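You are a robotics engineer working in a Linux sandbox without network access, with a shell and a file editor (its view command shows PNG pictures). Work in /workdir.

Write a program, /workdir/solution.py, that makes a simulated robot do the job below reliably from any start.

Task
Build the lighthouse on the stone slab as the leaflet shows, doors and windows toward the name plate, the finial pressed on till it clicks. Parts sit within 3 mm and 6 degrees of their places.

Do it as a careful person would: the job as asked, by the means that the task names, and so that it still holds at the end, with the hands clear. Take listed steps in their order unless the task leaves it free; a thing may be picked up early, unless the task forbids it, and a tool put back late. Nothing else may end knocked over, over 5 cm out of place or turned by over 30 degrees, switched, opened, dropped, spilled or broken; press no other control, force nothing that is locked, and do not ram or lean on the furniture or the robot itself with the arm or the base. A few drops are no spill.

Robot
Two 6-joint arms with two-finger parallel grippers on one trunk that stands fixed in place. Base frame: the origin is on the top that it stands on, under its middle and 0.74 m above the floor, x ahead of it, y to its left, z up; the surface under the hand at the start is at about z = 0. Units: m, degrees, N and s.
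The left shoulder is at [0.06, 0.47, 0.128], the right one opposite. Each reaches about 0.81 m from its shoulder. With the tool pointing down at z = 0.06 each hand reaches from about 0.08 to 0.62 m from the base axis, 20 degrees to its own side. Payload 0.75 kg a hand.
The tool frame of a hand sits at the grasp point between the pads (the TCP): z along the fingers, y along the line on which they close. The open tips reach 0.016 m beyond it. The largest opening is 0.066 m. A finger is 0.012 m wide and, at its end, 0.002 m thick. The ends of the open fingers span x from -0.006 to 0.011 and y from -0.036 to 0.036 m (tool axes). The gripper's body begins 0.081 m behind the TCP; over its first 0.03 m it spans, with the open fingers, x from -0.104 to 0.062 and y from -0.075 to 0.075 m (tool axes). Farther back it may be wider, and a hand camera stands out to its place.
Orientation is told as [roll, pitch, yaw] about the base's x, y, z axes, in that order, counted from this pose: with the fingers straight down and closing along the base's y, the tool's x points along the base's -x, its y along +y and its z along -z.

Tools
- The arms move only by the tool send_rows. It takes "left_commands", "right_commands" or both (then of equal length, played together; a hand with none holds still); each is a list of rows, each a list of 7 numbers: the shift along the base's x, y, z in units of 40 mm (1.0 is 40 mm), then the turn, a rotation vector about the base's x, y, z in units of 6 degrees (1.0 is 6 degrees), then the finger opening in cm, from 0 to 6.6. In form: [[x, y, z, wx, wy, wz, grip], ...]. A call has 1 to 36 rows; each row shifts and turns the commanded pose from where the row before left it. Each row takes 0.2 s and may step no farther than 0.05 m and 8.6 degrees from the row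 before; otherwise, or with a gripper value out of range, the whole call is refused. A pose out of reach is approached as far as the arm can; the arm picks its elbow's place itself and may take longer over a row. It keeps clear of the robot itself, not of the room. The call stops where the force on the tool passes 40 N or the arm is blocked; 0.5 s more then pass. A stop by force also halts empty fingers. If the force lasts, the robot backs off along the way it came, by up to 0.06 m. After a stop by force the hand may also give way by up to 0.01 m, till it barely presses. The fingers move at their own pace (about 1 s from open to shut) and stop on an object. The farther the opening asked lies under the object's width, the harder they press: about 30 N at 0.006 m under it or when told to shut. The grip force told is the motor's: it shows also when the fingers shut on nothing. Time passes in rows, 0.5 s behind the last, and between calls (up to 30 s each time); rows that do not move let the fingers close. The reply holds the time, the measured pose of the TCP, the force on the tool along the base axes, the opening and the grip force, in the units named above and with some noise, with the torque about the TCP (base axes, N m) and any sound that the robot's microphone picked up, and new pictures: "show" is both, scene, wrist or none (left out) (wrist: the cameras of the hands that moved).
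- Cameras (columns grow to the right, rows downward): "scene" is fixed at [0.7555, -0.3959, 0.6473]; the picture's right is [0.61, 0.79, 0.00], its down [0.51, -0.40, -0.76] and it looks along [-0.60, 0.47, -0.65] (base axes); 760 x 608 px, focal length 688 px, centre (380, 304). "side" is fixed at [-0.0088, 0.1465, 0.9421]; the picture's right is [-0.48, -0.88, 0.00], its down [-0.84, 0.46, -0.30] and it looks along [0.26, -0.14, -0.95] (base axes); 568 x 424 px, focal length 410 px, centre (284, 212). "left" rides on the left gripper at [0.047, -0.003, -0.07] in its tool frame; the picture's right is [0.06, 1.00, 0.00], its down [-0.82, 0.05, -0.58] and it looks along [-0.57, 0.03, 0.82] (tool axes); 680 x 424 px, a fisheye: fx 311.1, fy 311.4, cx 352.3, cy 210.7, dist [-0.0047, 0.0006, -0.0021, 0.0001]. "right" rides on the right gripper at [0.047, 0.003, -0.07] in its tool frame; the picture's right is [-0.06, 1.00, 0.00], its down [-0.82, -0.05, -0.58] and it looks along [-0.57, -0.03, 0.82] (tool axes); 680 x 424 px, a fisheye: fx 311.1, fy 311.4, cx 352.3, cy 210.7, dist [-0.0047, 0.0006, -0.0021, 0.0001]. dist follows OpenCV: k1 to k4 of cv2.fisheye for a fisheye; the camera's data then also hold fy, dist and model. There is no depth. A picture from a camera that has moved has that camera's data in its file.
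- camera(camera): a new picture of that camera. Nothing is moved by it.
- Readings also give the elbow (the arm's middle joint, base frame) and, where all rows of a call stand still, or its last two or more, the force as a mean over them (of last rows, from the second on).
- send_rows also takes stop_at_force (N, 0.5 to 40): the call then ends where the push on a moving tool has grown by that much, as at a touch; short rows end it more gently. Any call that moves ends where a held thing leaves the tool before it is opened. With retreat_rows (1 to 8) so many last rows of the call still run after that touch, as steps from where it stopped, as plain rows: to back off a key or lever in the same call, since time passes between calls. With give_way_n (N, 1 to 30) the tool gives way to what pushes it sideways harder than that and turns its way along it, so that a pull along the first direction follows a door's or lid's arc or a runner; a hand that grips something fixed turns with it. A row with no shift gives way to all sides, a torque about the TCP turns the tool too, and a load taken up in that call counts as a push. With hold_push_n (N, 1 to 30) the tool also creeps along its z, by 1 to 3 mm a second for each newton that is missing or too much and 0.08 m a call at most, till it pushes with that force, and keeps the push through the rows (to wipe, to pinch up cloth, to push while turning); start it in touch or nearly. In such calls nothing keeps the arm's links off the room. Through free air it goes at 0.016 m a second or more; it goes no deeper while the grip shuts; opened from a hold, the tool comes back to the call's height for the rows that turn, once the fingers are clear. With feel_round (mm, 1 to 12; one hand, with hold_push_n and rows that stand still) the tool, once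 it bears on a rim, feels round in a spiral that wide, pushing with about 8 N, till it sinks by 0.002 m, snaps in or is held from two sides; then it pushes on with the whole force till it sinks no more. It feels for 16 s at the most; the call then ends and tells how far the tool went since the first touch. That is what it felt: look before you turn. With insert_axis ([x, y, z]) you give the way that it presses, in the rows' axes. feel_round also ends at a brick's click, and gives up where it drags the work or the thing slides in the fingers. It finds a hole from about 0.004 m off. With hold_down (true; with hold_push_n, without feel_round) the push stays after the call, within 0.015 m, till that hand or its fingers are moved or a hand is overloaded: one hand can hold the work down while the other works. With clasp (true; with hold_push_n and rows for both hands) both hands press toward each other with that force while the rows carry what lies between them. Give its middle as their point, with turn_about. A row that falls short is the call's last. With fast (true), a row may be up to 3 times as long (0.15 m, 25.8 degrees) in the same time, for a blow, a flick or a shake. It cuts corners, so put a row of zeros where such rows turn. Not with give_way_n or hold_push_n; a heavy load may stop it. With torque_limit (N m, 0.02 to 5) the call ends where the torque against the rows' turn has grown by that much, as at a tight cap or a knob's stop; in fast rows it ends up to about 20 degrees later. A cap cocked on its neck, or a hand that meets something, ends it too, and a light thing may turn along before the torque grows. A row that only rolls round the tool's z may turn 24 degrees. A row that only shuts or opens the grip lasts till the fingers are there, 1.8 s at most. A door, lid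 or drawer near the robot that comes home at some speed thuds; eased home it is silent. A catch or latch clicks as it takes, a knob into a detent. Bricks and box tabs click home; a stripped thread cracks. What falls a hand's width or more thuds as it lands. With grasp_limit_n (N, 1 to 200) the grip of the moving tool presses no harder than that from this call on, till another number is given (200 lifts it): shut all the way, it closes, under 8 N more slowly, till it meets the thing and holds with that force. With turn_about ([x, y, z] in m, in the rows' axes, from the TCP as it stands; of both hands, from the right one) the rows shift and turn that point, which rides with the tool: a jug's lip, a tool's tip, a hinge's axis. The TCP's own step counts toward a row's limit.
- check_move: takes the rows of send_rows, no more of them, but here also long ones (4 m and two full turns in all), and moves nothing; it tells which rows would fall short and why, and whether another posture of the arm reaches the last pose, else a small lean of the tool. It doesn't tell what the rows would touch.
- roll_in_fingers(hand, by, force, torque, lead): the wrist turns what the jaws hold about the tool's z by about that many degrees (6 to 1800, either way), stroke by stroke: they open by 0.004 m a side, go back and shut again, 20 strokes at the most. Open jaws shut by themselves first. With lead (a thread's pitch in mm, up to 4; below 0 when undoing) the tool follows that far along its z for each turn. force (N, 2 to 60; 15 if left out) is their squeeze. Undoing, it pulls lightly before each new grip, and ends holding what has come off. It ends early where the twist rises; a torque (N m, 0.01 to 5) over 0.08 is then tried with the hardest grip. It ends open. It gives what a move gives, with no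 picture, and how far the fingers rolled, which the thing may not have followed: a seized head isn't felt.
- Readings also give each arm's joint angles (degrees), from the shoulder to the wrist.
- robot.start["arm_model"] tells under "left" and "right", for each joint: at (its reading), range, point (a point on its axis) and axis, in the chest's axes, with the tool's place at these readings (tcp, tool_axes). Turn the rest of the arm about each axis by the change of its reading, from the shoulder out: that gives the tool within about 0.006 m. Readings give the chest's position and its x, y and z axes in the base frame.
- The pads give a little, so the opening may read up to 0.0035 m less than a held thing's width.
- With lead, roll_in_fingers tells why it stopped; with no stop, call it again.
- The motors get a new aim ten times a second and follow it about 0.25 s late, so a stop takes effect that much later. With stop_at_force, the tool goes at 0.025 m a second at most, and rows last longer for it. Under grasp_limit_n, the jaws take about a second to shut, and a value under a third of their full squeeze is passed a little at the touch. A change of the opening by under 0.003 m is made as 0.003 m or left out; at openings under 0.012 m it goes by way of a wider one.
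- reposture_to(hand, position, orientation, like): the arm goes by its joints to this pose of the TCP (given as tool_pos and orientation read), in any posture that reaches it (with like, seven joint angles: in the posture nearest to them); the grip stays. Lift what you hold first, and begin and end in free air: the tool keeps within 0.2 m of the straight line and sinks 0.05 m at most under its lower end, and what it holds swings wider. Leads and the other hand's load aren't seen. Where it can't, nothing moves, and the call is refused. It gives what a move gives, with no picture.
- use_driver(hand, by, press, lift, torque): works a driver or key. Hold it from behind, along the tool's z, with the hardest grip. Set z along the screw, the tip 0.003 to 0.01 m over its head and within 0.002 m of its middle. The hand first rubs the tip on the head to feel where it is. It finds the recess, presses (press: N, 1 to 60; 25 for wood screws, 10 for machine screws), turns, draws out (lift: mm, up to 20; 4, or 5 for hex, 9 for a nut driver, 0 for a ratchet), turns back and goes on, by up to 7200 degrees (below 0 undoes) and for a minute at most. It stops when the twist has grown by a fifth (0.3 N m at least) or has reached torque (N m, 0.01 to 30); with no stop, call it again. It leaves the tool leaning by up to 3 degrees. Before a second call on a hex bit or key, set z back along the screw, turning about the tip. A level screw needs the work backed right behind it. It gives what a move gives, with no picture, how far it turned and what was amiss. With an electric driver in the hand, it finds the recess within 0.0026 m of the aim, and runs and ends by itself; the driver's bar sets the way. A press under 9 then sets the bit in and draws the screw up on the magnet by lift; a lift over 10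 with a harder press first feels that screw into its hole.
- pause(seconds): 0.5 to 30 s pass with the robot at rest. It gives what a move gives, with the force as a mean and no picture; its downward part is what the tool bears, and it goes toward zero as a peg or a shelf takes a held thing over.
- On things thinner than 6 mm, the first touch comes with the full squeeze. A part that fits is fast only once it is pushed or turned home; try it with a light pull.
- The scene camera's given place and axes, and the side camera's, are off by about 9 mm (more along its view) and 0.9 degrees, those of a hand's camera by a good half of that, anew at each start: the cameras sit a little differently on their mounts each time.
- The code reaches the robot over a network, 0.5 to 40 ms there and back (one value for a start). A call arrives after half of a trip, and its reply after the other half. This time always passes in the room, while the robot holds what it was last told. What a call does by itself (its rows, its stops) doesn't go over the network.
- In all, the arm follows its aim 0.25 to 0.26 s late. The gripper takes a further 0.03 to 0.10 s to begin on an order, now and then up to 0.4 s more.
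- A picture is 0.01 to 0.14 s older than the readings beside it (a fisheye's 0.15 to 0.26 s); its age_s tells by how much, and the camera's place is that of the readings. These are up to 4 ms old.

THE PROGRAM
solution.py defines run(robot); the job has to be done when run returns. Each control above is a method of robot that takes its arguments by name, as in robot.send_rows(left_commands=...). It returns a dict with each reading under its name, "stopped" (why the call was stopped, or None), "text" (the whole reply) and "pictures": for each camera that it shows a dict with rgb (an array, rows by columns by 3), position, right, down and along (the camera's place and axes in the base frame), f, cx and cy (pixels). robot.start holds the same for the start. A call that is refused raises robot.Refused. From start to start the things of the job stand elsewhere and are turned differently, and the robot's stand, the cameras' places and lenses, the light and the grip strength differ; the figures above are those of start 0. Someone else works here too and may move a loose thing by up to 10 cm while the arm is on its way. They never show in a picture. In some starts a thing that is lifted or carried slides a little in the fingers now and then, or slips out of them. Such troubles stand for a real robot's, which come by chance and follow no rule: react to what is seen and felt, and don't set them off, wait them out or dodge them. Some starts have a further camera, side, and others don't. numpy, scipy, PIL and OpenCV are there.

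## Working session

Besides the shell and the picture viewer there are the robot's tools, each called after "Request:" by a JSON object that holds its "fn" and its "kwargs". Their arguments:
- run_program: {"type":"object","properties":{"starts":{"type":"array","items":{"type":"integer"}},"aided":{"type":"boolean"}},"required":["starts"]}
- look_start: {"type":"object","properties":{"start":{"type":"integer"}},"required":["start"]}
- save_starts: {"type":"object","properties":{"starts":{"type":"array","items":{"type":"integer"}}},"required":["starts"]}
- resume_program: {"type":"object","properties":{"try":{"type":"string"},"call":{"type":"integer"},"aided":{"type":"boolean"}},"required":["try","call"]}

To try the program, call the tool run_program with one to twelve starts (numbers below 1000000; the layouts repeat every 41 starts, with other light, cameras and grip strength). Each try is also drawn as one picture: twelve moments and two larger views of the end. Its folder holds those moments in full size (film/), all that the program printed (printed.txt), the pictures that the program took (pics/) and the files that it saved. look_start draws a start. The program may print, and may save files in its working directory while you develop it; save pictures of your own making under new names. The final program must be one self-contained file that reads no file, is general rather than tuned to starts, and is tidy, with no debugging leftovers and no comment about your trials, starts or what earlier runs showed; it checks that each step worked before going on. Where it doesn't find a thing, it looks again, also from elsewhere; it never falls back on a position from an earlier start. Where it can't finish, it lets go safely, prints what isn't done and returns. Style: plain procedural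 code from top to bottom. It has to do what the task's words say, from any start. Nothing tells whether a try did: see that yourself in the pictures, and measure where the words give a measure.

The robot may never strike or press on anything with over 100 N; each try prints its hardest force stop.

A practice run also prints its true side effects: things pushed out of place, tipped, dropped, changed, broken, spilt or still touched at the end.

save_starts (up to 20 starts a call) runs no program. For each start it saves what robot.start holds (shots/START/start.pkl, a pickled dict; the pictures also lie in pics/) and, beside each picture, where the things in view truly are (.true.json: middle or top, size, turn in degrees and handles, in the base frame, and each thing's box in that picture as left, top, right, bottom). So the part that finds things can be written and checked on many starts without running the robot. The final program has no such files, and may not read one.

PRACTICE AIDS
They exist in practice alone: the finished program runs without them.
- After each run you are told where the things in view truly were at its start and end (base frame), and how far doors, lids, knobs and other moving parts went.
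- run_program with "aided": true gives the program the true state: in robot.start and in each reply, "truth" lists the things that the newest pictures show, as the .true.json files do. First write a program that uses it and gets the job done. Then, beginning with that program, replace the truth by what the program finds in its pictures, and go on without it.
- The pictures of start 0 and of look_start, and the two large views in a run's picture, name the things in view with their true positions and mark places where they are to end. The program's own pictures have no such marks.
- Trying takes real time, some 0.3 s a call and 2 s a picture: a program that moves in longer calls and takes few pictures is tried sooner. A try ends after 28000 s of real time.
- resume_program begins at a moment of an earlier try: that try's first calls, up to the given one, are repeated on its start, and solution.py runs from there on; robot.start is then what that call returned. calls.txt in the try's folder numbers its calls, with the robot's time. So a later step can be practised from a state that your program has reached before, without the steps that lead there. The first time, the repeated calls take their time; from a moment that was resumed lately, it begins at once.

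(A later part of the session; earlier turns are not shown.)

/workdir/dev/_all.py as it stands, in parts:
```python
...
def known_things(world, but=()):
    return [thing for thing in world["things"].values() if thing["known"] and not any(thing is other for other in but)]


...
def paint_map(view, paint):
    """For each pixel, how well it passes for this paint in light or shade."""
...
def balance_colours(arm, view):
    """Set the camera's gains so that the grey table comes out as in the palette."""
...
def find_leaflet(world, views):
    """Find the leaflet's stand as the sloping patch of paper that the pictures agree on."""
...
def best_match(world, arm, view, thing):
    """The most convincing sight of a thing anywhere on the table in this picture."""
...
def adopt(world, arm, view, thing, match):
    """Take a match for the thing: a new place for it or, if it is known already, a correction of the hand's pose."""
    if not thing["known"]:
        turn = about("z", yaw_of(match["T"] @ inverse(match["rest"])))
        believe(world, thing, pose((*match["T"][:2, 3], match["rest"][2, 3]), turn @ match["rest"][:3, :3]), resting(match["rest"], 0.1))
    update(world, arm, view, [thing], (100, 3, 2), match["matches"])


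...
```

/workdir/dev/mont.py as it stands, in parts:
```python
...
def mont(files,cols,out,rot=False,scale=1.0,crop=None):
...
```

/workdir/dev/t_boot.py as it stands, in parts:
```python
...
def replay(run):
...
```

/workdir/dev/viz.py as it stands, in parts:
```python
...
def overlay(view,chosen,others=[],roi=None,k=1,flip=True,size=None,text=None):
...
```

```bash
cd /workdir; cat dev/p8_search.py dev/p9_task.py
```

```text
# ---------------------------------------------------------------- finding things

def tones(rgb):
    """Brightness and two measures of hue, on a log scale."""
    logs = np.log(np.asarray(rgb, np.float32) + 10)
    return logs.mean(-1), logs[..., 0] - logs[..., 1], logs[..., 2] - logs[..., 1]


def paint_map(view, paint):
    """For each pixel, how well it passes for this paint in light or shade."""
    if paint not in view:
        (light, red, blue), (full, red0, blue0) = tones(cv2.GaussianBlur(view["rgb"], (0, 0), 0.7)), tones(PALETTE[paint])
        low, high = BRIGHTNESS.get(paint, (-0.7, 0.3))
        hue = np.hypot(red - red0, blue - blue0) / (0.05 + 0.22 * np.hypot(red0, blue0))
        view[paint] = np.exp(-0.5 * hue ** 2 - 0.5 * ((light - full - (light - full).clip(low, high)) / 0.08) ** 2).astype(np.float32)
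    return view[paint]


def balance_colours(arm, view):
    """Set the camera's gains so that the grey table comes out as in the palette."""
    pixels = view["rgb"][(view["free"] > 0) & (rays_of(view, pixel_grid(view))[..., 2] < -0.75)]
    grey = np.median(pixels[np.hypot(*tones(pixels)[1:]) < 0.25], axis=0)
    for _ in range(4):
        grey = np.median(pixels[np.abs(np.log((pixels + 1) / grey)).max(1) < 0.2], axis=0)
    gain = PALETTE["table"] / grey
    arm["gain"] = arm["gain"] * gain
    view.update(rgb=np.float32(view["rgb"] * gain), opponent=np.float32(view["rgb"] * gain @ OPPONENT))


def ground_under(world, xy, but):
    """Height of the table, tray or slab under a spot."""
    for name, height in GROUNDS.items():
        base = world["things"][name]
        if base["known"] and but["name"] in PARTS and (np.abs(apply(inverse(base["T"]), [*xy, 0])[:2]) < base["shape"]["high"][:2]).all():
            return height
    return 0.0


def table_grid(cell, height):
    """Points at this height over the part of the table that the arms can reach."""
    return np.stack(np.meshgrid(np.arange(0, 0.8, cell), np.arange(-0.6, 0.6, cell), [height], indexing="ij"), -1)[:, :, 0]


def find_leaflet(world, views):
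    """Find the leaflet's stand as the sloping patch of paper that the pictures agree on."""
    cell, best, layers = 6 * MM, (0, None), []
    shares = (0, 0.03, 0.09, 0.2)
    papery = [np.tanh(8 * (paint_map(view, "paper") - paint_map(view, "table"))) - paint_map(view, "tray") for view in views]
    for share in shares:
        points = table_grid(cell, share * RIDGE[1] * MM)
        layers.append(sum(sample(paper * view["free"], project(view, points), cv2.BORDER_CONSTANT) for view, paper in zip(views, papery)))
    xy = np.stack(np.meshgrid(*[np.arange(-48, 49) * cell] * 2, [0], indexing="ij"), -1)[:, :, 0]
    for yaw in np.arange(0, 360, 4) * DEG:
        x, y = (xy @ about("z", yaw)).transpose(2, 0, 1)[:2] / MM
        kernels = [((np.abs(x) < 210) - 0.5 * (np.abs(np.abs(x) - 235) < 25)) * (np.abs(y + 96 - share * (96 + RIDGE[0])) < 6)
                   for share in shares]
        kernels[0] = -1.0 * (np.abs(x) < 210) * (np.abs(y + 108) < 12)
        score = sum(cv2.filter2D(layer, -1, kernel, borderType=cv2.BORDER_CONSTANT) for layer, kernel in zip(layers, kernels))
        if score.max() > best[0]:
            best = score.max(), upright(*table_grid(cell, 0).reshape(-1, 3)[score.argmax()], yaw)
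    if best[0] > 60:
        believe(world, world["things"]["leaflet"], best[1], resting(best[1], 10 * MM))
    return best[0]


def blobs(world, view, thing, count):
    """Spots, not taken by other things, where a patch of the thing's colour and size stands out from the ground."""
    cell, size = 3.5 * MM, thing["shape"]["high"] - thing["shape"]["low"]
    points, others = table_grid(cell, min(size[2] / 2, 0.02) + 3 * MM), known_things(world, [thing])
    pixels, eye = project(view, points), view["T"][:3, 3]
    shown, seen = in_sight(view, pixels), np.zeros(points.shape[:2], np.float32)
    index = np.full(shown.shape, -2)
    index[shown] = cast(others, eye, unit(points[shown] - eye))[3]
    grounds = [-1] + [i for i, other in enumerate(others) if other["name"] in GROUNDS and thing["name"] in PARTS]
    for ground in grounds:
        values = sum(sample(paint_map(view, paint), pixels[index == ground]) for paint in KEY_PAINTS[thing["name"]].split())
        seen[index == ground] = (values - np.median(np.r_[values, 0])) * (1 if ground >= 0 else 0.7)
    sigma = min(size[:2]) / cell / 3
    score = cv2.GaussianBlur(seen, (0, 0), sigma) - 0.7 * cv2.GaussianBlur(seen, (0, 0), 2 * sigma)
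    peaks = (score == cv2.dilate(score, np.ones((int(2 * sigma) + 3,) * 2))) & (score > 0.015) & np.isin(index, grounds + [-2])
    return list(points[peaks][np.argsort(-score[peaks])][:count, :2])


def overlaps(world, body):
    """Whether a part would stand where there is another one already."""
    core = apply(body["T"], (body["shape"]["low"] + body["shape"]["high"]) / 2)[None]
    others = [other for other in known_things(world) if other["name"] not in (body["name"], *GROUNDS)]
    return clearance(core + [0, 0, 2 * MM], np.zeros(1), others) < min(0.6 * body["shape"]["high"][1], core[0, 2])


def attitudes(thing):
    """The ways in which a thing may stand or lie on level ground, as poses over the origin."""
    name, high = thing["name"], thing["shape"]["high"]
    turns = {"slab": 360, "left tray": 180, "right tray": 180, "cottage": 180, "roof": 180}.get(name, 1)
    ways = [upright(0, 0, 0, yaw * DEG) for yaw in range(0, turns, 15)]
    if name == "finial":
        ways += [upright(0, 0, 0, yaw * DEG) @ pose((-high[2] / 2, 0, high[0]), about("y", 90 * DEG)) for yaw in range(0, 360, 20)]
    return ways


def near_pose(view, body, others, radius):
    """The shift over the table, up to radius, that best puts a body's edges on those in a coarse picture, and its merit."""
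    pixel = np.linalg.norm(middle(body) - view["T"][:3, 3]) / view["focal"][0]
    factor = int(np.clip(size_of(body) / pixel / 45, 1, 8))
    coarse = shrunk(view, factor)
    edges = expected_edges(coarse, [body], others, 5.0)
    if len(edges["local"]) < 8:
        return 0, body["T"]
    steps = np.arange(-radius, radius, 2.5 * factor * pixel)
    shifts = np.stack(np.meshgrid(steps - steps.mean(), steps - steps.mean(), [0]), -1).reshape(-1, 3)
    merit = edge_merit(coarse, edges, project(coarse, apply(body["T"], edges["local"]) + shifts[:, None]), 1)[1]
    merit = merit.max(-1).sum(-1) / (len(edges["local"]) + 8)
    return merit.max(), pose(shifts[merit.argmax()]) @ body["T"]


def resting(T, sideways):
    """How uncertain the pose of a thing that rests on level ground is."""
    return [sideways, sideways, 0.3 * MM, *[0.2 * DEG if T[2, 2] > 0.9 else 3 * DEG] * 2, 15 * DEG]


def match_from(world, arm, view, thing, T, sigma):
    """A body like the thing, fitted to the picture from a guess at its pose, with a score for how convincing that is."""
    body, lever = dict(thing, T=T, rest=T), adjoint(inverse(arm["T"]) @ T)
    cov = spread(T, sigma) + lever @ world["cov"][arm["rows"], arm["rows"]] @ lever.T * (sigma[0] > 5 * MM)
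    scale = view["focal"][0] / np.linalg.norm(middle(body) - view["T"][:3, 3])
    reaches = [reach for reach in (24, 16, 12, 8, 4) if reach < scale * min(size_of(body) / 8, 3 * sigma[0])]
    fit(view, [body], known_things(world, [thing]), [body], cov, reaches + [3, 2, 2])
    body["score"] = body["support"] * min(1, body["edges"] / min(0.6 * scale * size_of(body), 120))
    return body


def best_match(world, arm, view, thing):
    """The most convincing sight of a thing anywhere on the table in this picture."""
    others, guesses = known_things(world, [thing]), []
    for spot in blobs(world, view, thing, 4):
        ground = pose((*spot, ground_under(world, spot, thing)))
        guesses += [near_pose(view, dict(thing, T=ground @ way), others, 0.25 * size_of(thing)) for way in attitudes(thing)]
    guesses = [T for _, T in sorted(guesses, key=lambda guess: -guess[0]) if not overlaps(world, dict(thing, T=T))]
    return max([match_from(world, arm, view, thing, T, resting(T, 20 * MM)) for T in guesses[:4]] + [dict(score=0)],
               key=lambda match: match["score"])


def adopt(world, arm, view, thing, match):
    """Take a match for the thing: a new place for it or, if it is known already, a correction of the hand's pose."""
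    if not thing["known"]:
        turn = about("z", yaw_of(match["T"] @ inverse(match["rest"])))
        believe(world, thing, pose((*match["T"][:2, 3], match["rest"][2, 3]), turn @ match["rest"][:3, :3]), resting(match["rest"], 0.1))
    update(world, arm, view, [thing], (100, 3, 2), match["matches"])


def blur_of(world, arm, view, thing):
    """By how many pixels a thing may lie off its expected place in the picture."""
    link = np.zeros((6, len(world["cov"])))
    link[:, thing["rows"]], link[:, arm["rows"]] = np.eye(6), -adjoint(inverse(arm["T"]) @ thing["T"])
    ray = (middle(thing) - view["T"][:3, 3]) @ thing["T"][:3, :3]
    across = np.cross(unit(ray), link[:3].T).T
    return np.sqrt(np.trace(across @ world["cov"] @ across.T)) / np.linalg.norm(ray) * view["focal"][0]


def track(world, arm, view):
    """Fit all known things that the picture shows. Returns those that should be in plain sight but aren't there."""
    chosen, missing = [], []
    for thing in known_things(world):
        thing.update(edges=0, support=0)
        corners = apply(thing["T"], surface_points(thing["shape"], size_of(thing) / 5))
        if thing["name"] != "leaflet" and in_sight(view, project(view, corners)).mean() > 0.15:
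            chosen.append(thing)
    saved = [mover["T"] for mover in world["movers"]], [each["offsets"] for each in world["arms"].values()], world["cov"]
    while chosen:
        reach = 4 + 3 * max(blur_of(world, arm, view, thing) for thing in chosen)
        update(world, arm, view, chosen, [r for r in (48, 32, 20, 12, 7) if r < 1.4 * reach] + [4, 2])
        failed = [thing for thing in chosen if thing["support"] < ENOUGH and thing["edges"]]
        if not failed:
            break
        missing += [thing for thing in failed if thing["edges"] >= 25]
        chosen = [thing for thing in chosen if thing["support"] >= ENOUGH]
        for mover, T in zip(world["movers"], saved[0]):
            mover["T"] = T
        for each, offsets in zip(world["arms"].values(), saved[1]):
            each["offsets"] = offsets
        world["cov"], view["T"] = saved[2], arm["T"] @ arm["mount"]
    return missing


# ---------------------------------------------------------------- planning a part's way

def step_of(base, spot, level, depth, grip, turns=0, clear=None, squeeze=15):
    return dict(base=base, seat=pose(np.array([*spot, level]) * MM), depth=depth * MM, grip=grip * MM, turns=turns,
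                clear=(clear or depth) * MM, squeeze=squeeze)


# What each part stands on, where and how high, how deep it fits, how high it is gripped, and in how many turns it looks right.
STEPS = {
    "cottage": step_of("slab", SQUARE_PAD, 24, 7.4, 21, turns=1),
    "roof": step_of("cottage", (0, 0), 24.2, 7.8, 18, turns=2),
    "life ring": step_of("slab", BOLLARD, 24, 22, 12),
    "door drum": step_of("slab", ROUND_PAD, 24, 7.4, 25, turns=1),
    "wide red drum": step_of("door drum", (0, 0), 36.2, 7.8, 25),
    "window drum": step_of("wide red drum", (0, 0), 36.2, 7.8, 25, turns=1),
    "narrow red drum": step_of("window drum", (0, 0), 36.2, 7.8, 25),
    "gallery": step_of("narrow red drum", (0, 0), 36.2, 7.8, 13),
    "lamp": step_of("gallery", (0, 0), 12.7, 8.1, 20),
    "lantern": step_of("gallery", (0, 0), 12.7, 8.1, 25, clear=27),
    "dome": step_of("lantern", (0, 0), 28.4, 7.1, 14),
    "finial": step_of("dome", (0, 0), 26.6, 6.5, 12, squeeze=200),
}


def seat_of(world, part, yaw):
    """The pose that a part is to have, turned as near to this yaw as it may be."""
    step = STEPS[part["name"]]
    base = world["things"][step["base"]]
    if step["turns"]:
        front = yaw_of((base if step["turns"] == 2 else world["things"]["slab"])["T"])
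        yaw = yaw + wrap(front - yaw, 2 * np.pi / step["turns"])
    return upright(*apply(base["T"], step["seat"][:3, 3]), yaw)


def grip_of(part, turn, tilt):
    """The tool's pose in the frame of a part that it grips."""
    R = tool_axes(turn, tilt)
    return pose(STEPS[part["name"]]["grip"] * UP - R @ PAD, R)


def is_round(part):
    return "profile" in part["shape"]["solids"][0]


def width_of(part, grip):
    high = part["shape"]["high"]
    return 2 * (high[0] if is_round(part) else high[np.abs(grip[:2, 1]).argmax()])


def backed_off(T):
    return raised(T @ pose(-30 * MM * UP), 20 * MM)


def ease(arm, stations, hand, obstacles):
    """How comfortably the hand can be at these poses; below zero, it can't."""
    joints = [true_joints(arm, T) for T in stations]
    room = min(joint_room(arm, q) for q in joints)
    clear = min(arm_clearance(arm, q, hand, obstacles) for q in joints) if room > 0 else -1
    return -9 if clear < 0 else np.sqrt(min(room / (25 * DEG), 1)) + np.sqrt(min(clear / (10 * MM), 1))


def plan_for(world, part):
    """The best hand, grip and turn at the seat for a part, or None."""
    step, obstacles, best = STEPS[part["name"]], known_things(world, [part]), dict(merit=0)
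    for arm in world["arms"].values():
        for tilt in np.radians([0, 10, 20, 30, 40, 50]):
            picks, places = [], []
            for turn in np.arange(0, 360, 15 if is_round(part) else 90) * DEG:
                grip = grip_of(part, turn, tilt)
                hand = hand_points(min(WIDEST, width_of(part, grip) + 14 * MM))
                T = part["T"] @ grip
                picks.append((ease(arm, [T, backed_off(T)], hand, obstacles), turn, grip))
                T = seat_of(world, part, 0) @ grip
                places.append((ease(arm, [T, backed_off(T), raised(T, step["clear"] + 15 * MM)], hand, obstacles), turn, T))
            for pick, turn, grip in picks:
                for place, other, T in places:
                    merit = pick + place + 1 - abs(tilt - 32 * DEG) / (50 * DEG) - 0.02 * abs(wrap(turn - other))
                    if merit > best["merit"] and abs(wrap(step["turns"] * (turn - other))) < DEG:
                        best = dict(merit=merit, arm=arm, grip=grip, yaw=yaw_of(T @ inverse(grip)))
    return best if best["merit"] else None


# ---------------------------------------------------------------- taking and placing

def look(world, arm):
    """Take a picture and fit what it shows. Returns the things that aren't where they were believed to be."""
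    return track(world, arm, take_view(world, arm))


def park(world, arm):
    travel(world, arm, pose((0.34, 0.9 * arm["shoulder"][1], 0.32), tool_axes(0, 0)))


def grasp(world, arm, part, grip):
    """Take a part with this grip and lift it a little."""
    width = width_of(part, grip)
    arm["opening"] = WIDEST
    travel(world, arm, backed_off(part["T"] @ grip))
    look(world, arm)
    arm["opening"] = min(WIDEST, width + 14 * MM)
    sink(world, arm, arm, raised(part["T"] @ grip, 22 * MM), 2 * MM, 4 * MM)
    look(world, arm)
    sink(world, arm, arm, part["T"] @ grip, 0.8 * MM, 1 * MM)
    set_fingers(world, arm, 0, grasp_limit_n=STEPS[part["name"]]["squeeze"])
    held = inverse(arm["T"]) @ part["T"]
    held[1, 3] -= apply(held, STEPS[part["name"]]["grip"] * UP)[1]
    attach(world, part, arm, held, [1 * MM] * 3 + [2 * DEG] * 2 + [DEG])
    arm["holds"] = part
    send(world, arm, [raised(arm["command"], h * MM) for h in (8, 20, 40)])
    loosen(world)
    look(world, arm)


def misfit(world, part):
    """The step that would take a part to its seat."""
    return difference(seat_of(world, part, yaw_of(part["T"])), part["T"])


def lower(world, arm, part, aside):
    """Let a part down in small steps, slowest just over the rim of its seat, till something bears it.
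    Returns how far the command has then gone beyond."""
    depth, slack = STEPS[part["name"]]["depth"], 0
    for _ in range(30):
        error, before = misfit(world, part) + np.r_[aside, 0, 0, 0, 0], part["T"][2, 3]
        gap = -error[2] - depth
        if slack > 5.5 * MM or gap < -depth - 2 * MM:
            break
        drop = 0.4 * MM if gap > 0 and np.hypot(*error[:2]) > 0.3 * MM + 0.15 * gap else 1.5 * MM if gap > -MM else 2.5 * MM
        if steer(world, arm, part, np.r_[error[:2] * (0.6 if gap > -MM else 0.3), -drop, 0, 0, 0])["stopped"]:
            break
        slack = max(0, slack + drop - (before - part["T"][2, 3])) * (gap < 2 * MM)
    return slack


def fit_in(world, arm, part, yaw):
    """Carry the held part over its seat and let it down onto it."""
    step = STEPS[part["name"]]
    travel(world, arm, raised(seat_of(world, part, yaw), step["clear"] + 22 * MM) @ inverse(part["T"]) @ arm["T"])
    for attempt, aside in enumerate(np.array([(0, 0), (0, 0), (1, 0), (-1, 0), (0, 1), (0, -1)]) * 0.9 * MM):
        doubt(world, part, [1.5 * MM] * 3 + [2 * DEG] * 2 + [0])
        look(world, arm)
        if step["clear"] > step["depth"] and not attempt:
            sink(world, arm, part, raised(seat_of(world, part, yaw_of(part["T"])), step["clear"] + 3 * MM), 1.5 * MM, 3 * MM)
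        sink(world, arm, part, raised(seat_of(world, part, yaw_of(part["T"])), step["depth"] + 7 * MM), 0.8 * MM, 2 * MM)
        doubt(world, part, [0.3 * MM] * 3 + [0.5 * DEG] * 2 + [0])
        look(world, arm)
        slack = lower(world, arm, part, about("z", yaw_of(arm["T"] @ pose(R=tool_axes(0, 0))))[:2, :2] @ aside)
        doubt(world, part, [0.7 * MM] * 3 + [3 * DEG] * 2 + [0])
        loosen(world)
        look(world, arm)
        if -misfit(world, part)[2] < step["depth"] - 3.5 * MM:
            send(world, arm, [raised(arm["command"], slack)])
            return True
        send(world, arm, [raised(arm["command"], slack + h * MM) for h in (0, 10, 24)])
    return False


def let_go(world, arm, part):
    """Open the fingers, draw back and see whether the part sits right."""
    arm["holds"] = None
    set_fingers(world, arm, arm["width"] + 12 * MM)
    away = difference(backed_off(arm["T"]), arm["T"])
    send(world, arm, [nudged(arm["command"], away * share) for share in (0.2, 0.5, 1)])
    set_fingers(world, arm, WIDEST)
    loosen(world)
    left_at, view = part["T"], take_view(world, arm)
    part["known"] = False
    track(world, arm, view)
    match = max((match_from(world, arm, view, part, T, [1.5 * MM] * 3 + [3 * DEG] * 2 + [DEG])
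                 for T in (seat_of(world, part, yaw_of(left_at)), left_at)), key=lambda match: match["score"])
    believe(world, part, match["T"], [3 * MM] * 3 + [5 * DEG] * 2 + [DEG])
    track(world, arm, view)
    error = misfit(world, part)
    if part["support"] > ENOUGH and np.hypot(*error[:2]) < 2.5 * MM and abs(error[2]) < 2 * MM and np.linalg.norm(error[3:]) < 4 * DEG:
        base = world["things"][STEPS[part["name"]]["base"]]
        T = upright(*(part["T"][:2, 3] + error[:2] / 2), part["T"][2, 3] + error[2], yaw_of(part["T"]))
        attach(world, part, base, inverse(base["T"]) @ T, [0.4 * MM] * 2 + [0.1 * MM] + [0.1 * DEG] * 2 + [DEG])
        part["built"] = True
    return part["built"]
```

```bash
cd /workdir; for f in x_aid x_dbg x_rec x_resume x_press t_find viz mk mv; do echo "#### $f"; cat dev/$f.py; done; cat /tmp/f.sh; cat lib0.py
```

```text
#### x_aid

def boot(world):
    arms=world['arms']; T=world['things']; robot=world['robot']; tr={_tname(t):t for t in robot.start['truth']}
    for s,a in arms.items():
        calibrate_camera(world,a); send(world,a,[raised(a['command'],.31-a['T'][2,3])])
    V={}
    for s,a in arms.items():
        k=1 if s=='left' else -1
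        travel(world,a,camera_pose(a,np.array([.34,.17*k,0]),.4,k*90*DEG,0))
    for s,a in arms.items():
        V[s]=take_view(world,a); balance_colours(a,V[s]); tr.update({_tname(t):t for t in robot.last['truth']})
    for n,t in tr.items():
        if n in T:
            P=upright(*t['centre'][:2],t['foot_top_z'][0],t['yaw']*DEG)
            if t['tilt']>45: continue
            believe(world,T[n],P,[1*MM,1*MM,.3*MM,.2*DEG,.2*DEG,1*DEG])
    for s,a in arms.items():
        V[s]['T']=a['T']@a['mount']
        adopt(world,a,V[s],T['slab'],best_match(world,a,V[s],T['slab'])); track(world,a,V[s])
    for a in arms.values(): park(world,a)
def run(robot):
    robot=Recorder(robot); world=make_world(robot); boot(world); last=None
    for n in PARTS:
        part=world['things'][n]
        if not part['known']: break
        plan=plan_for(world,part)
        if not plan: print('no plan',n); break
        arm=plan['arm']; log('PLAN',n,arm['side'],plan['merit'],np.degrees(np.arccos(-plan['grip'][2,2])))
        if last is not None and last is not arm: park(world,last)
        last=arm
        grasp(world,arm,part,plan['grip']); n0=_n[0]; ok=fit_in(world,arm,part,plan['yaw']); n0=(_n[0]-n0)//3
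        if n=='finial':
            for i in range(14):
                e=misfit(world,part); r=steer(world,arm,part,np.r_[.5*e[:2],-.003,0,0,0]); log([l for l in r['text'].split('\n') if not l.startswith(('left','right','chest','t:'))])
                if 'click' in r['text'] or r['stopped']: break
            look(world,arm); send(world,arm,[raised(arm['command'],.003*i)])
        ok2=let_go(world,arm,part); print(n,n0,ok,ok2)
        if not ok2: break
    park(world,last)
#### x_dbg

_LOG=open('log.txt','w'); _W={}; _TRUTH={}
def log(*a): print(*a,file=_LOG); _LOG.flush()
_NAMES={'stone slab':'slab','black gallery':'gallery','yellow lamp':'lamp','clear lantern':'lantern','green dome':'dome','white cottage':'cottage','red roof':'roof','orange life ring':'life ring','brass finial':'finial','lighthouse leaflet':'leaflet'}
def _tname(t): return ('left tray' if t['centre'][1]>0 else 'right tray') if 'tray' in t['name'] else _NAMES.get(t['name'],t['name'])
def _rel(world,part):
    b=world['things'][STEPS[part['name']]['base']]
    return difference(part['T'],seat_of(world,part,yaw_of(part['T'])))*SC if b['known'] else None
_track=track; _n=[0]
def track(world,arm,view):
    before=arm['T']; pb=_W.get('part') and _W['part']['T']; t0=time.process_time()
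    pickle.dump((dict({k:v for k,v in world.items() if k!='robot'}),arm['side'],view['rgb'].clip(0,255).round().astype(np.uint8),view['free']>0,{k:view[k] for k in('T','dist','focal','centre')}),open(f'w{_n[0]:03d}.pkl','wb'))
    miss=_track(world,arm,view)
    r=world['robot']; tr={_tname(t):t for t in r.last.get('truth',[])}; _TRUTH.update(tr)
    im=view['rgb'][...,::-1].clip(0,255).astype(np.uint8).copy()
    ch=[t for t in known_things(world) if t['name']!='leaflet']
    if ch:
        e=matched_edges(view,ch,[],2)
        for u,f,m in zip(e['pixel'],e['found'],e['merit']):
            cv2.circle(im,tuple(u.round().astype(int).tolist()),1,(0,255,0) if m>.2 and np.linalg.norm(u-f)<1 else (255,0,255),-1)
    im=np.ascontiguousarray(im[::-1,::-1]); p=_W.get('part')
    cv2.putText(im,f"{_n[0]} {p and p['name']} {_W.get('stage')}",(90,416),0,.6,(0,255,255),1); cv2.imwrite(f'v{_n[0]:03d}.jpg',im)
    s=f"  V{_n[0]} t{r.t:.0f} c{r.n} hand{difference(arm['T'],before)*SC}"
    if p and p['known']:
        b=world['things'][STEPS[p['name']]['base']]
        s+=f" part{difference(p['T'],pb)*SC} {p.get('support',0):.2f}/{p.get('edges')} base {b.get('support',0):.2f}/{b.get('edges')}"
        if b['known'] and np.abs(_rel(world,p)[:2]).max()<30: s+=f" REL{_rel(world,p)}"
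        if p['name'] in tr: s+=f" err{(middle(p)-tr[p['name']]['centre'])*1e3} tilt{tr[p['name']]['tilt']}"
    log(s,[(m['name'],round(float(m['support']),2)) for m in miss] or '',f'{time.process_time()-t0:.1f}s'); _n[0]+=1
    return miss
_steer=steer
def steer(world,arm,body,error):
    b=body['T']; r=_steer(world,arm,body,error)
    log('      s',error*SC,'->',difference(body['T'],b)*SC,'F',arm['force'],r['stopped'] or '',r.get('sound') or r.get('sounds') or '')
    return r
def _staged(f):
    def g(world,*a,**k):
        old=_W.get('stage'); _W['stage']=f.__name__
        for x in a:
            if isinstance(x,dict) and x.get('name') in PARTS: _W['part']=x
        t0=time.process_time(); r=f(world,*a,**k); arm=a[0] if a and isinstance(a[0],dict) and 'side' in a[0] else None
        log(' ',f.__name__,_W.get('part',{}).get('name'),'=>',r if isinstance(r,(bool,np.bool_,float,str)) or r is None else type(r).__name__,f"w{arm['width']*1e3:.1f} q{(arm['q']/DEG).round()}" if arm else '',f'{time.process_time()-t0:.1f}s')
        _W['stage']=old; return r
    return g
for _f in 'plan_for grasp fit_in let_go lower travel set_fingers press_home'.split():
    if _f in globals(): globals()[_f]=_staged(globals()[_f])
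#### x_rec


import pickle, time, traceback
class Recorder:
    def __init__(s,robot): s.r=robot; s.start=robot.start; s.Refused=robot.Refused; s.f=open('events.pkl','wb'); pickle.dump(('start',{},robot.start),s.f); s.n=0; s.t=0; s.pics=0
    def __getattr__(s,k):
        def call(**kw):
            r=getattr(s.r,k)(**kw); s.n+=1; s.pics+=len(r.get('pictures') or ()); s.last=r; s.t=r.get('t',getattr(s,'t',0)); pickle.dump((k,kw,r),s.f); s.f.flush(); return r
        return call
np.set_printoptions(precision=1,suppress=True,linewidth=200)
SC=np.array([1e3]*3+[1/DEG]*3)
#### x_resume

def resumed(robot,run,i):
    w,side,rgb,free,v=pickle.load(open(f'/workdir/runs/{run}/w{i:03d}.pkl','rb'))
    for n,t in w['things'].items(): t['shape']=SHAPES[n]
    w['robot']=robot; return w,w['arms'][side]
#### x_press
def run(robot):
    robot=Recorder(robot); world,arm=resumed(robot,'017_start1',95); part=world['things']['finial']; _W['part']=part
    look(world,arm); goal=part['T']
    for i in range(30):
        e=difference(goal,part['T']); r=steer(world,arm,part,np.r_[.6*e[:2],-.003,e[3:]*1.0]); print(i,difference(part['T'],goal)*SC,arm['force'],r.get('heard') or '',r['stopped'] or '')
        if i%8==7: look(world,arm)
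        if r.get('heard') or r['stopped']: break
    look(world,arm)
    for i in range(20):
        e=difference(goal,part['T']); r=steer(world,arm,part,np.r_[.6*e[:2],.005,e[3:]*1.0]); print(i,difference(part['T'],goal)*SC,arm['force'],r.get('heard') or '',r['stopped'] or '')
        if part['T'][2,3]>goal[2,3]+.001: break
    look(world,arm)
#### t_find
from t_boot import *
ims=[]
ORDER=['roof','wide red drum','narrow red drum','door drum','window drum','gallery','dome','cottage','life ring','lamp','finial','lantern']
for run in sys.argv[1:]:
    V=[]
    for i,(w,a,v,truth) in enumerate(replay(run)):
        T=w['things']; balance_colours(a,v); V.append((a,v))
        for n in('slab',a['side']+' tray'): adopt(w,a,v,T[n],best_match(w,a,v,T[n]))
        if i==1: break
    t0=time.time(); sc=find_leaflet(w,[v for a,v in V]); t=truth['leaflet']; L=T['leaflet']['T']
    out=f"{run[4:]} leaflet {sc:.0f} {(L[:2,3]-t['centre'][:2])*1e3} {wrap(yaw_of(L)-t['yaw']*DEG)/DEG:.0f} {time.time()-t0:.0f}s"; t0=time.time()
    for n in ORDER:
        M=[(best_match(w,a,v,T[n]),a,v) for a,v in V]; M.sort(key=lambda m:-m[0]['score']); m,a,v=M[0]
        e=np.hypot(*(middle(m)-truth[n]['centre'])[:2])*1e3 if m['score'] else 99
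        e2=np.hypot(*(middle(M[1][0])-truth[n]['centre'])[:2])*1e3 if M[1][0]['score'] else 0
        out+=f" | {n[:6]} {m['score']:.2f}"+(' WRONG' if e>10 else '')+(f"({M[1][0]['score']:.2f})" if e2>10 and M[1][0]['score']>.15 else '')
        if e<10: adopt(w,a,v,T[n],m)
    print(out,f'{time.time()-t0:.0f}s',flush=True)
#### viz
import sys; sys.path.insert(0,'/workdir/dev'); import mk; mk.load()
from _all import *
import pickle, glob
from mont import mont
np.set_printoptions(precision=1,suppress=True,linewidth=200)
SC=np.array([1e3]*3+[1/DEG]*3)
NAMES={'stone slab':'slab','black gallery':'gallery','yellow lamp':'lamp','clear lantern':'lantern','green dome':'dome','white cottage':'cottage','red roof':'roof','orange life ring':'life ring','brass finial':'finial','lighthouse leaflet':'leaflet'}
def tname(t): return ('left tray' if t['centre'][1]>0 else 'right tray') if 'tray' in t['name'] else NAMES.get(t['name'],t['name'])
def events(run):
    f=open(f'/workdir/runs/{run}/events.pkl','rb')
    while True:
        try: yield pickle.load(f)
        except (EOFError,pickle.UnpicklingError): return
def roi_of(view,body,m=12,size=None):
    f=body['shape'];c=np.array([(x,y,z) for x in(f['low'][0],f['high'][0]) for y in(f['low'][1],f['high'][1]) for z in(f['low'][2],f['high'][2])])
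    u=project(view,apply(body['T'],c));H,W=view['rgb'].shape[:2]
    c=(u.min(0)+u.max(0))/2; s=size or (u.max(0)-u.min(0)).max()/2+m; s=min(s,H/2-1)
    c=np.clip(c,s,(W-s,H-s))
    return int(c[0]-s),int(c[1]-s),int(c[0]+s),int(c[1]+s)
def overlay(view,chosen,others=[],roi=None,k=1,flip=True,size=None,text=None):
    H,W=view['rgb'].shape[:2]; x0,y0,x1,y1=roi or (0,0,W,H)
    if size: k=size/(x1-x0)
    im=cv2.resize(view['rgb'][y0:y1,x0:x1,::-1].clip(0,255).astype(np.uint8),None,fx=k,fy=k,interpolation=cv2.INTER_CUBIC)
    if chosen:
        e=matched_edges(view,chosen,others,2)
        for u,f,m in zip(e['pixel'],e['found'],e['merit']):
            q=((u-(x0,y0)+.5)*k-.5).round().astype(int)
            good=m>0.2 and np.linalg.norm(u-f)<1
            cv2.circle(im,tuple(q.tolist()),1 if k>1.5 else 0,(0,255,0) if good else (255,0,255),-1)
    im=np.ascontiguousarray(im[::-1,::-1]) if flip else im
    if text: cv2.putText(im,text,(3,13),0,0.45,(0,255,255),1)
    return im
#### mk
import glob,sys,types
def load(upto=9):
    src=''.join(open(f).read() for f in sorted(glob.glob('/workdir/dev/p[0-9]_*.py')) if int(f.split('/p')[-1][0])<=upto)
    open('/workdir/dev/_all.py','w').write(src)
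    return src
if __name__=='__main__':
    open('/workdir/solution.py','w').write(load()+''.join(open(f).read() for f in sys.argv[1:]))
#### mv
import sys,glob; sys.path.insert(0,'/workdir/dev')
from mont import mont
run=sys.argv[1]; idx=[]
for a in sys.argv[2:]:
    if '-' in a: idx+=range(int(a.split('-')[0]),int(a.split('-')[1])+1)
    else: idx.append(int(a))
f=[x for i in idx for x in glob.glob(f'/workdir/runs/{run}/v{i:03d}.jpg')]
mont(f,3 if len(f)>4 else 2,'/workdir/v/a.jpg',crop=(80,0,600,424))
cd /workdir/dev; export OMP_NUM_THREADS=1; python3 -c "import viz"; (python3 $1 011_start12 012_start0 012_start4 012_start7 012_start17 017_start1 > /tmp/o1 2>&1 &  sleep 3; python3 $1 012_start18 012_start22 012_start34 012_start39 017_start5 > /tmp/o2 2>&1; wait); cat /tmp/o1 /tmp/o2
import pickle, json, glob, numpy as np
def truth(s):
    T={}
    for f in glob.glob(f'shots/{s}/pics/*.true.json'):
        for t in json.load(open(f))['things']: T[t['name']]=t
    return T
def start(s): return pickle.load(open(f'shots/{s}/start.pkl','rb'))
```

View /workdir/start0/pics/000_scene.png

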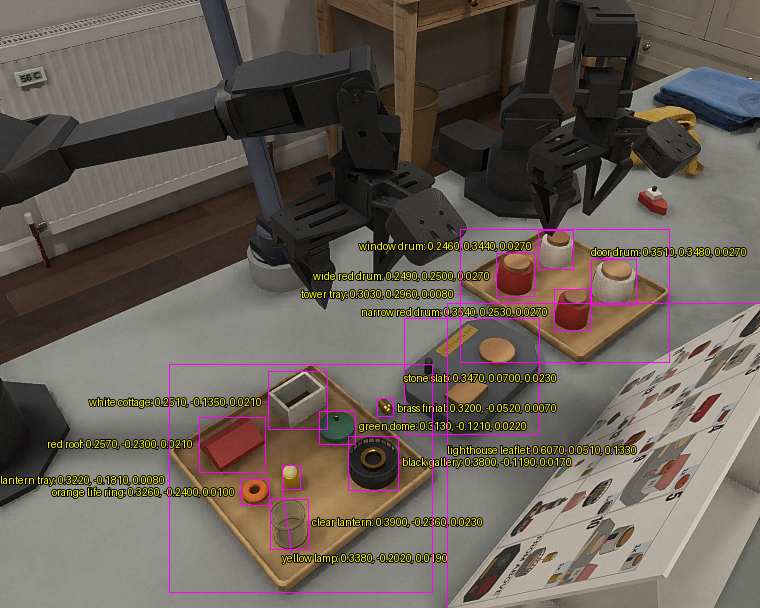

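```bash
cd /workdir; cat dev/x_survey.py dev/t_boot.py dev/zoom.py dev/mont.py; sed -i "s/if e>10/if e>20/; s/e2>10/e2>20/; s/if e<10/if e<20/" dev/t_find.py; time bash /tmp/f.sh t_find.py
```

```text
def run(robot):
    robot=Recorder(robot); world=make_world(robot); arms=world['arms']; truth={}
    for s,a in arms.items():
        calibrate_camera(world,a); k=1 if s=='left' else -1
        send(world,a,[raised(a['command'],.31-a['T'][2,3])])
    for s,a in arms.items():
        k=1 if s=='left' else -1
        travel(world,a,camera_pose(a,np.array([.34,.17*k,0]),.4,k*90*DEG,0))
    for s,a in arms.items():
        take_view(world,a); truth.update({t['name']:t for t in robot.last['truth']})
    truth.update({t['name']:t for t in robot.start['truth']})
    t=truth['lighthouse leaflet']; believe(world,world['things']['leaflet'],upright(*t['centre'][:2],0,t['yaw']*DEG),[.01]*6)
    def park(a):
        k=np.sign(a['shoulder'][1]); travel(world,a,pose((.34,.42*k,.32),tool_axes(0,0)))
    park(arms['right'])
    for s,a in arms.items():
        k=1 if s=='left' else -1
        c=np.array([t['centre'] for n,t in truth.items() if 'tray' in n and t['centre'][1]*k>0][0]); az=np.arctan2(*(c-a['shoulder'])[1::-1])
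        for d,sl,D in((0,30,.26),(k*120,25,.26),(-k*110,25,.26)):
            travel(world,a,camera_pose(a,c,D,az+d*DEG,sl*DEG)); take_view(world,a)
        c=np.array(truth['stone slab']['centre']); az=np.arctan2(*(c-a['shoulder'])[1::-1])
        travel(world,a,camera_pose(a,c,.24,az,45*DEG)); take_view(world,a)
        if s=='left': park(a)
from viz import *
import time
class Fake: pass
def replay(run):
    E=list(events(run)); robot=Fake(); robot.start=E[0][2]; world=make_world(robot); truth={}
    for k,kw,r in E[::-1]: truth.update({tname(t):t for t in r.get('truth',[])})
    for a in world['arms'].values(): calibrate_camera(world,a)
    for k,kw,r in E[1:]:
        if k=='send_rows': take_readings(world,r)
        if k=='camera':
            a=world['arms'][kw['camera']]; v=make_view(r['pictures'][kw['camera']],a['gain']); v['T']=a['T']@a['mount']; mask_out(v,jaws(a['width'],True),a['T'])
            yield world,a,v,truth
def err(th,truth):
    t=truth[th['name']]; return np.r_[(middle(th)-t['centre'])*1e3,wrap(yaw_of(th['T'])-t['yaw']*DEG,np.pi)/DEG]
if __name__=='__main__':
  ims=[]
  for run in sys.argv[1:]:
    for i,(w,a,v,truth) in enumerate(replay(run)):
        if i>=2: break
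        balance_colours(a,v); out=f'{run} {a["side"]} gain {(a["gain"]*100).round()}'
        for n in('slab',a['side']+' tray','leaflet'):
            th=w['things'][n]; t0=time.time(); m=best_match(w,a,v,th); out+=f' | {n} {m["support"]:.2f}/{m["edges"]} {time.time()-t0:.1f}s'
            if m['support']>.12: adopt(w,a,v,th,m); out+=f' >{th["support"]:.2f} {err(th,truth)}'
        print(out); ims.append(overlay(v,known_things(w),text=run))
  mont(ims[:6],2,'v/a.jpg')
from viz import *
def load(run,i):
    w,side,rgb,free,v=pickle.load(open(f'/workdir/runs/{run}/w{i:03d}.pkl','rb'))
    rgb=rgb.astype(np.float32); v=dict(v,rgb=rgb,opponent=(rgb@OPPONENT).astype(np.float32),free=free.astype(np.float32))
    for n,t in w['things'].items(): t['shape']=SHAPES[n]
    return w,w['arms'][side],v
if __name__=='__main__':
    ims=[]; size=int(sys.argv[1]); name=sys.argv[2]
    for a in sys.argv[3:]:
        run,idx=a.split(':')
        for i in map(int,idx.split(',')):
            w,arm,v=load(run,i); track(w,arm,v); roi=roi_of(v,w['things'][name],size=size)
            ims+=[overlay(v,[],roi=roi,size=260,text=str(i)),overlay(v,[t for t in known_things(w) if t['name']!='leaflet'],roi=roi,size=260)]
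    mont(ims,6,'/workdir/v/a.jpg')
import sys, cv2, numpy as np
def mont(files,cols,out,rot=False,scale=1.0,crop=None):
    ims=[]
    for f in files:
        im=cv2.imread(f) if isinstance(f,str) else f
        if crop: im=im[crop[1]:crop[3],crop[0]:crop[2]]
        if rot: im=im[::-1,::-1]
        if scale!=1: im=cv2.resize(im,None,fx=scale,fy=scale,interpolation=cv2.INTER_CUBIC if scale>1 else cv2.INTER_AREA)
        im=np.ascontiguousarray(im)
        if isinstance(f,str): cv2.putText(im,f.split('/')[-1][:-4],(4,14),0,0.5,(0,255,255),1)
        ims.append(im)
    H=max(i.shape[0] for i in ims);W=max(i.shape[1] for i in ims)
    ims=[np.pad(i,((0,H-i.shape[0]),(0,W-i.shape[1]),(0,0))) for i in ims]
    while len(ims)%cols: ims.append(np.zeros_like(ims[0]))
    cv2.imwrite(out,np.vstack([np.hstack(ims[i:i+cols]) for i in range(0,len(ims),cols)]),[cv2.IMWRITE_JPEG_QUALITY,92])
start12 leaflet 779 [-4. -3.] 1 1s | roof 0.53(0.18) | wide r 0.21 WRONG | narrow 0.67 | door d 0.63 | window 0.61 | galler 0.68 | dome 0.68 | cottag 0.13 WRONG | life r 0.62(0.16) | lamp 0.21 WRONG(0.21) | finial 0.44(0.30) | lanter 0.18 7s
start0 leaflet 614 [-1. -3.] -1 1s | roof 0.52(0.20) | wide r 0.58 | narrow 0.61 | door d 0.51 | window 0.55 | galler 0.70 | dome 0.66 | cottag 0.52 | life r 0.60(0.18) | lamp 0.23 WRONG(0.18) | finial 0.42 | lanter 0.31 WRONG(0.20) 7s
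start4 leaflet 637 [ 2. -6.] -2 1s | roof 0.51(0.20) | wide r 0.65 | narrow 0.65 | door d 0.54 | window 0.57(0.16) | galler 0.68 | dome 0.64 | cottag 0.60 | life r 0.60(0.17) | lamp 0.20 WRONG(0.15) | finial 0.43(0.36) | lanter 0.22 7s
start7 leaflet 514 [  -8. -102.] -9 1s | roof 0.53(0.20) | wide r 0.62 | narrow 0.63 | door d 0.52 | window 0.57 | galler 0.67 | dome 0.70 | cottag 0.55 | life r 0.61(0.19) | lamp 0.22 WRONG(0.20) | finial 0.40 | lanter 0.25 7s
start17 leaflet 615 [-6. -8.] -1 1s | roof 0.54(0.22) | wide r 0.64 | narrow 0.67 | door d 0.52 | window 0.56(0.17) | galler 0.68 | dome 0.67 | cottag 0.59 | life r 0.65(0.18) | lamp 0.46 | finial 0.43(0.27) | lanter 0.29 WRONG 7s
start1 leaflet 621 [ 0. -1.] 1 1s | roof 0.51(0.23) | wide r 0.66 | narrow 0.64 | door d 0.55(0.16) | window 0.59 | galler 0.63 | dome 0.70 | cottag 0.56 | life r 0.56(0.20) | lamp 0.25 WRONG(0.18) | finial 0.49(0.24) | lanter 0.10 WRONG 7s
start18 leaflet 386 [ 0. -4.] 6 1s | roof 0.54(0.21) | wide r 0.63 | narrow 0.62 | door d 0.54 | window 0.58(0.16) | galler 0.64 | dome 0.67 | cottag 0.52 | life r 0.60(0.20) | lamp 0.20 WRONG(0.15) | finial 0.44(0.31) | lanter 0.29 WRONG 7s
start22 leaflet 655 [3. 3.] 2 1s | roof 0.49(0.21) | wide r 0.62 | narrow 0.64 | door d 0.52(0.15) | window 0.55(0.17) | galler 0.67 | dome 0.68 | cottag 0.51 | life r 0.60(0.18) | lamp 0.28 WRONG | finial 0.61(0.21) | lanter 0.48 WRONG(0.18) 7s
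start34 leaflet 603 [-3.  5.] -1 1s | roof 0.49(0.22) | wide r 0.61 | narrow 0.65 | door d 0.55(0.18) | window 0.55(0.21) | galler 0.68 | dome 0.65 | cottag 0.47 | life r 0.59(0.18) | lamp 0.37 | finial 0.44(0.28) | lanter 0.11 WRONG 6s
start39 leaflet 539 [ 3. -6.] 2 1s | roof 0.60 WRONG(0.21) | wide r 0.62 | narrow 0.64(0.18) | door d 0.51 | window 0.53 | galler 0.67 | dome 0.65 | cottag 0.51 | life r 0.61(0.21) | lamp 0.40 | finial 0.45 | lanter 0.23 7s
start5 leaflet 690 [1. 4.] 0 1s | roof 0.56(0.28) | wide r 0.63 | narrow 0.64 | door d 0.55(0.17) | window 0.59 | galler 0.69 | dome 0.67 | cottag 0.58 | life r 0.62(0.17) | lamp 0.22 WRONG(0.19) | finial 0.44(0.38) | lanter 0.30 WRONG(0.20) 7s
real	1m26.399s
user	2m34.494s
sys	0m2.977s
```

```bash
cd /workdir/dev; export OMP_NUM_THREADS=1; cat > /tmp/a.py <<'E'
import sys; sys.path.insert(0,'/workdir/dev')
from t_boot import *
ims=[]
for run in ['012_start7','012_start39','012_start18']:
    V=[]
    for i,(w,a,v,truth) in enumerate(replay(run)):
        T=w['things']; balance_colours(a,v); V.append((a,v))
        for n in('slab',a['side']+' tray'): adopt(w,a,v,T[n],best_match(w,a,v,T[n]))
        if i==1: break
    find_leaflet(w,[v for a,v in V])
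    print(truth['roof']['centre'],truth['leaflet']['centre'],truth['leaflet']['yaw'])
    for a,v in V: ims.append(overlay(v,known_things(w),text=run))
mont(ims,2,'/workdir/v/a.jpg')
E
python3 /tmp/a.py
```

```text
[0.262, -0.215, 0.021] [0.596, 0.072, 0.133] -87.0
[0.262, -0.215, 0.021] [0.567, 0.132, 0.133] -90.0
[0.25, -0.217, 0.021] [0.594, 0.1, 0.133] -98.0
```

View /workdir/v/a.jpg

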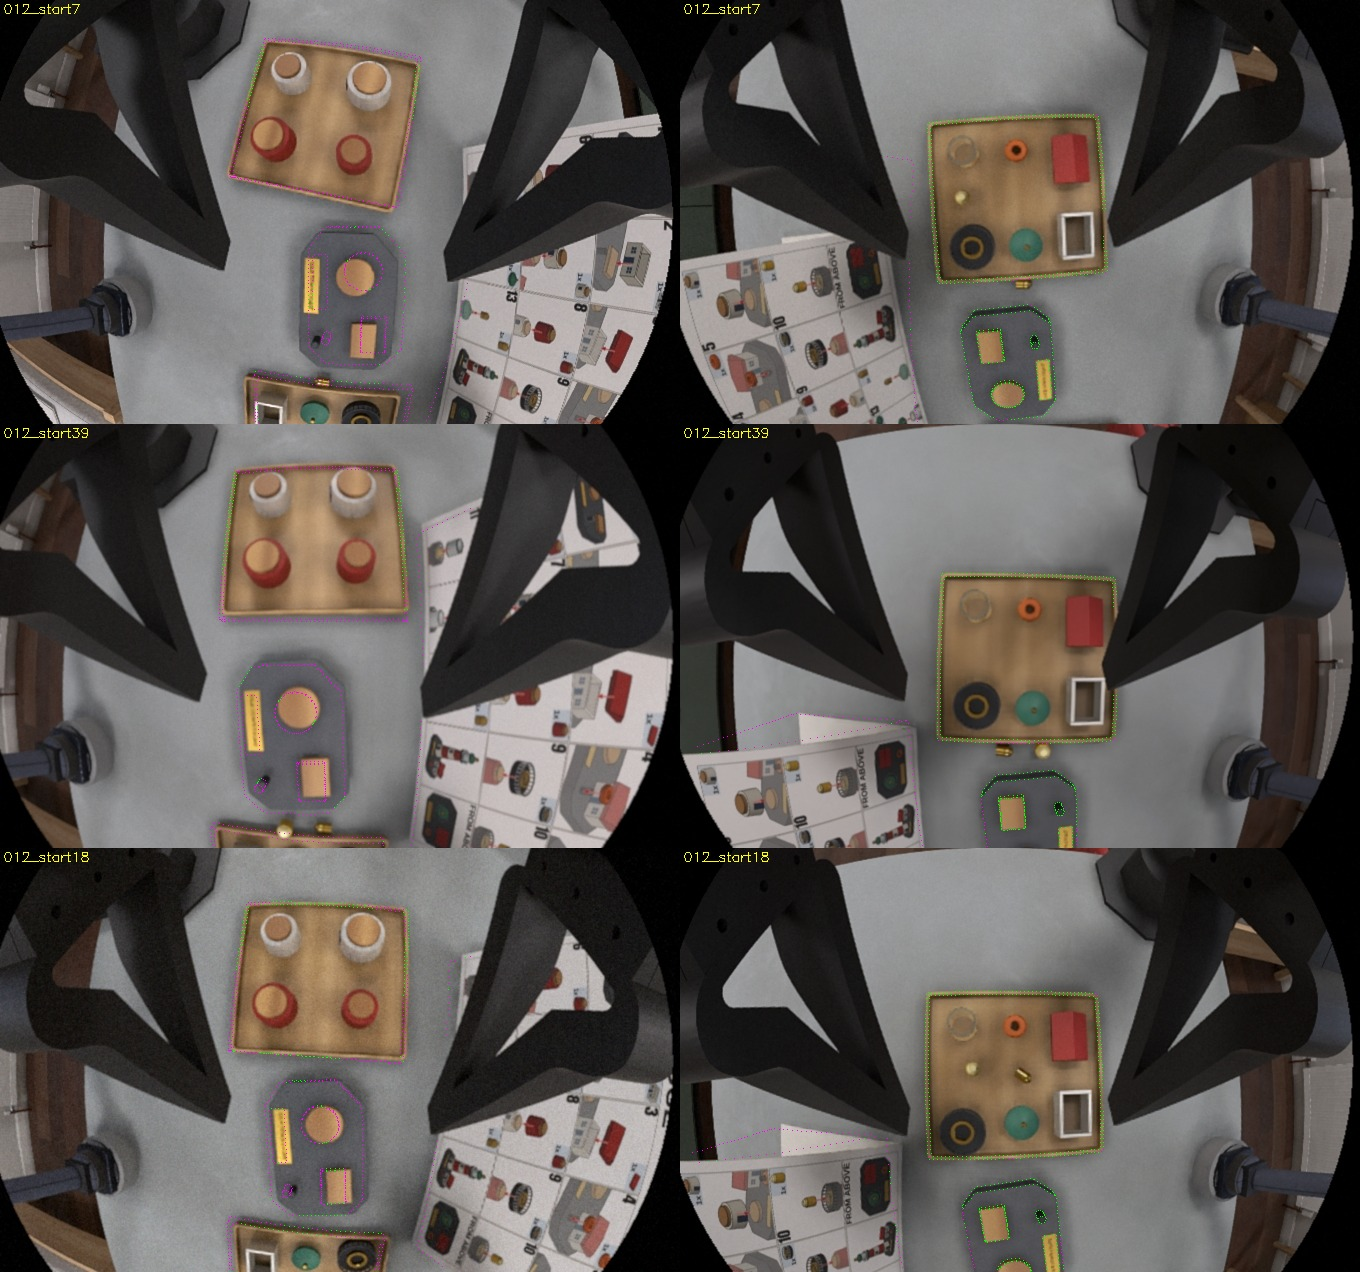

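```bash
cd /workdir/dev; export OMP_NUM_THREADS=1; cat > /tmp/a.py <<'E'
import sys; sys.path.insert(0,'/workdir/dev')
from t_boot import *
ims=[]; S={}
for run in '011_start12 012_start0 012_start4 012_start7 012_start17 017_start1 012_start18 012_start22 012_start34 012_start39 017_start5'.split():
    V=[]
    for i,(w,a,v,truth) in enumerate(replay(run)):
        T=w['things']; balance_colours(a,v); V.append((a,v))
        for n in('slab',a['side']+' tray'): adopt(w,a,v,T[n],best_match(w,a,v,T[n]))
        if i==1: break
    for a,v in V: v['T']=a['T']@a['mount']
    w.pop('robot'); S[run]=(w,[({k:x for k,x in v.items() if k in('rgb','opponent','T','dist','focal','centre','free')}) for a,v in V],truth)
    for a,v in V:
        p=np.tanh(8 * (paint_map(v, "paper") - paint_map(v, "table"))) - paint_map(v, "tray")
        ims.append(cv2.resize(cv2.cvtColor(((p*v['free']+1)*127).clip(0,255).astype(np.uint8),cv2.COLOR_GRAY2BGR)[::-1,::-1],None,fx=.4,fy=.4,interpolation=cv2.INTER_AREA))
mont(ims,6,'/workdir/v/a.jpg'); pickle.dump(S,open('/tmp/S.pkl','wb'))
E
python3 /tmp/a.py
```

```text
(no output)
```

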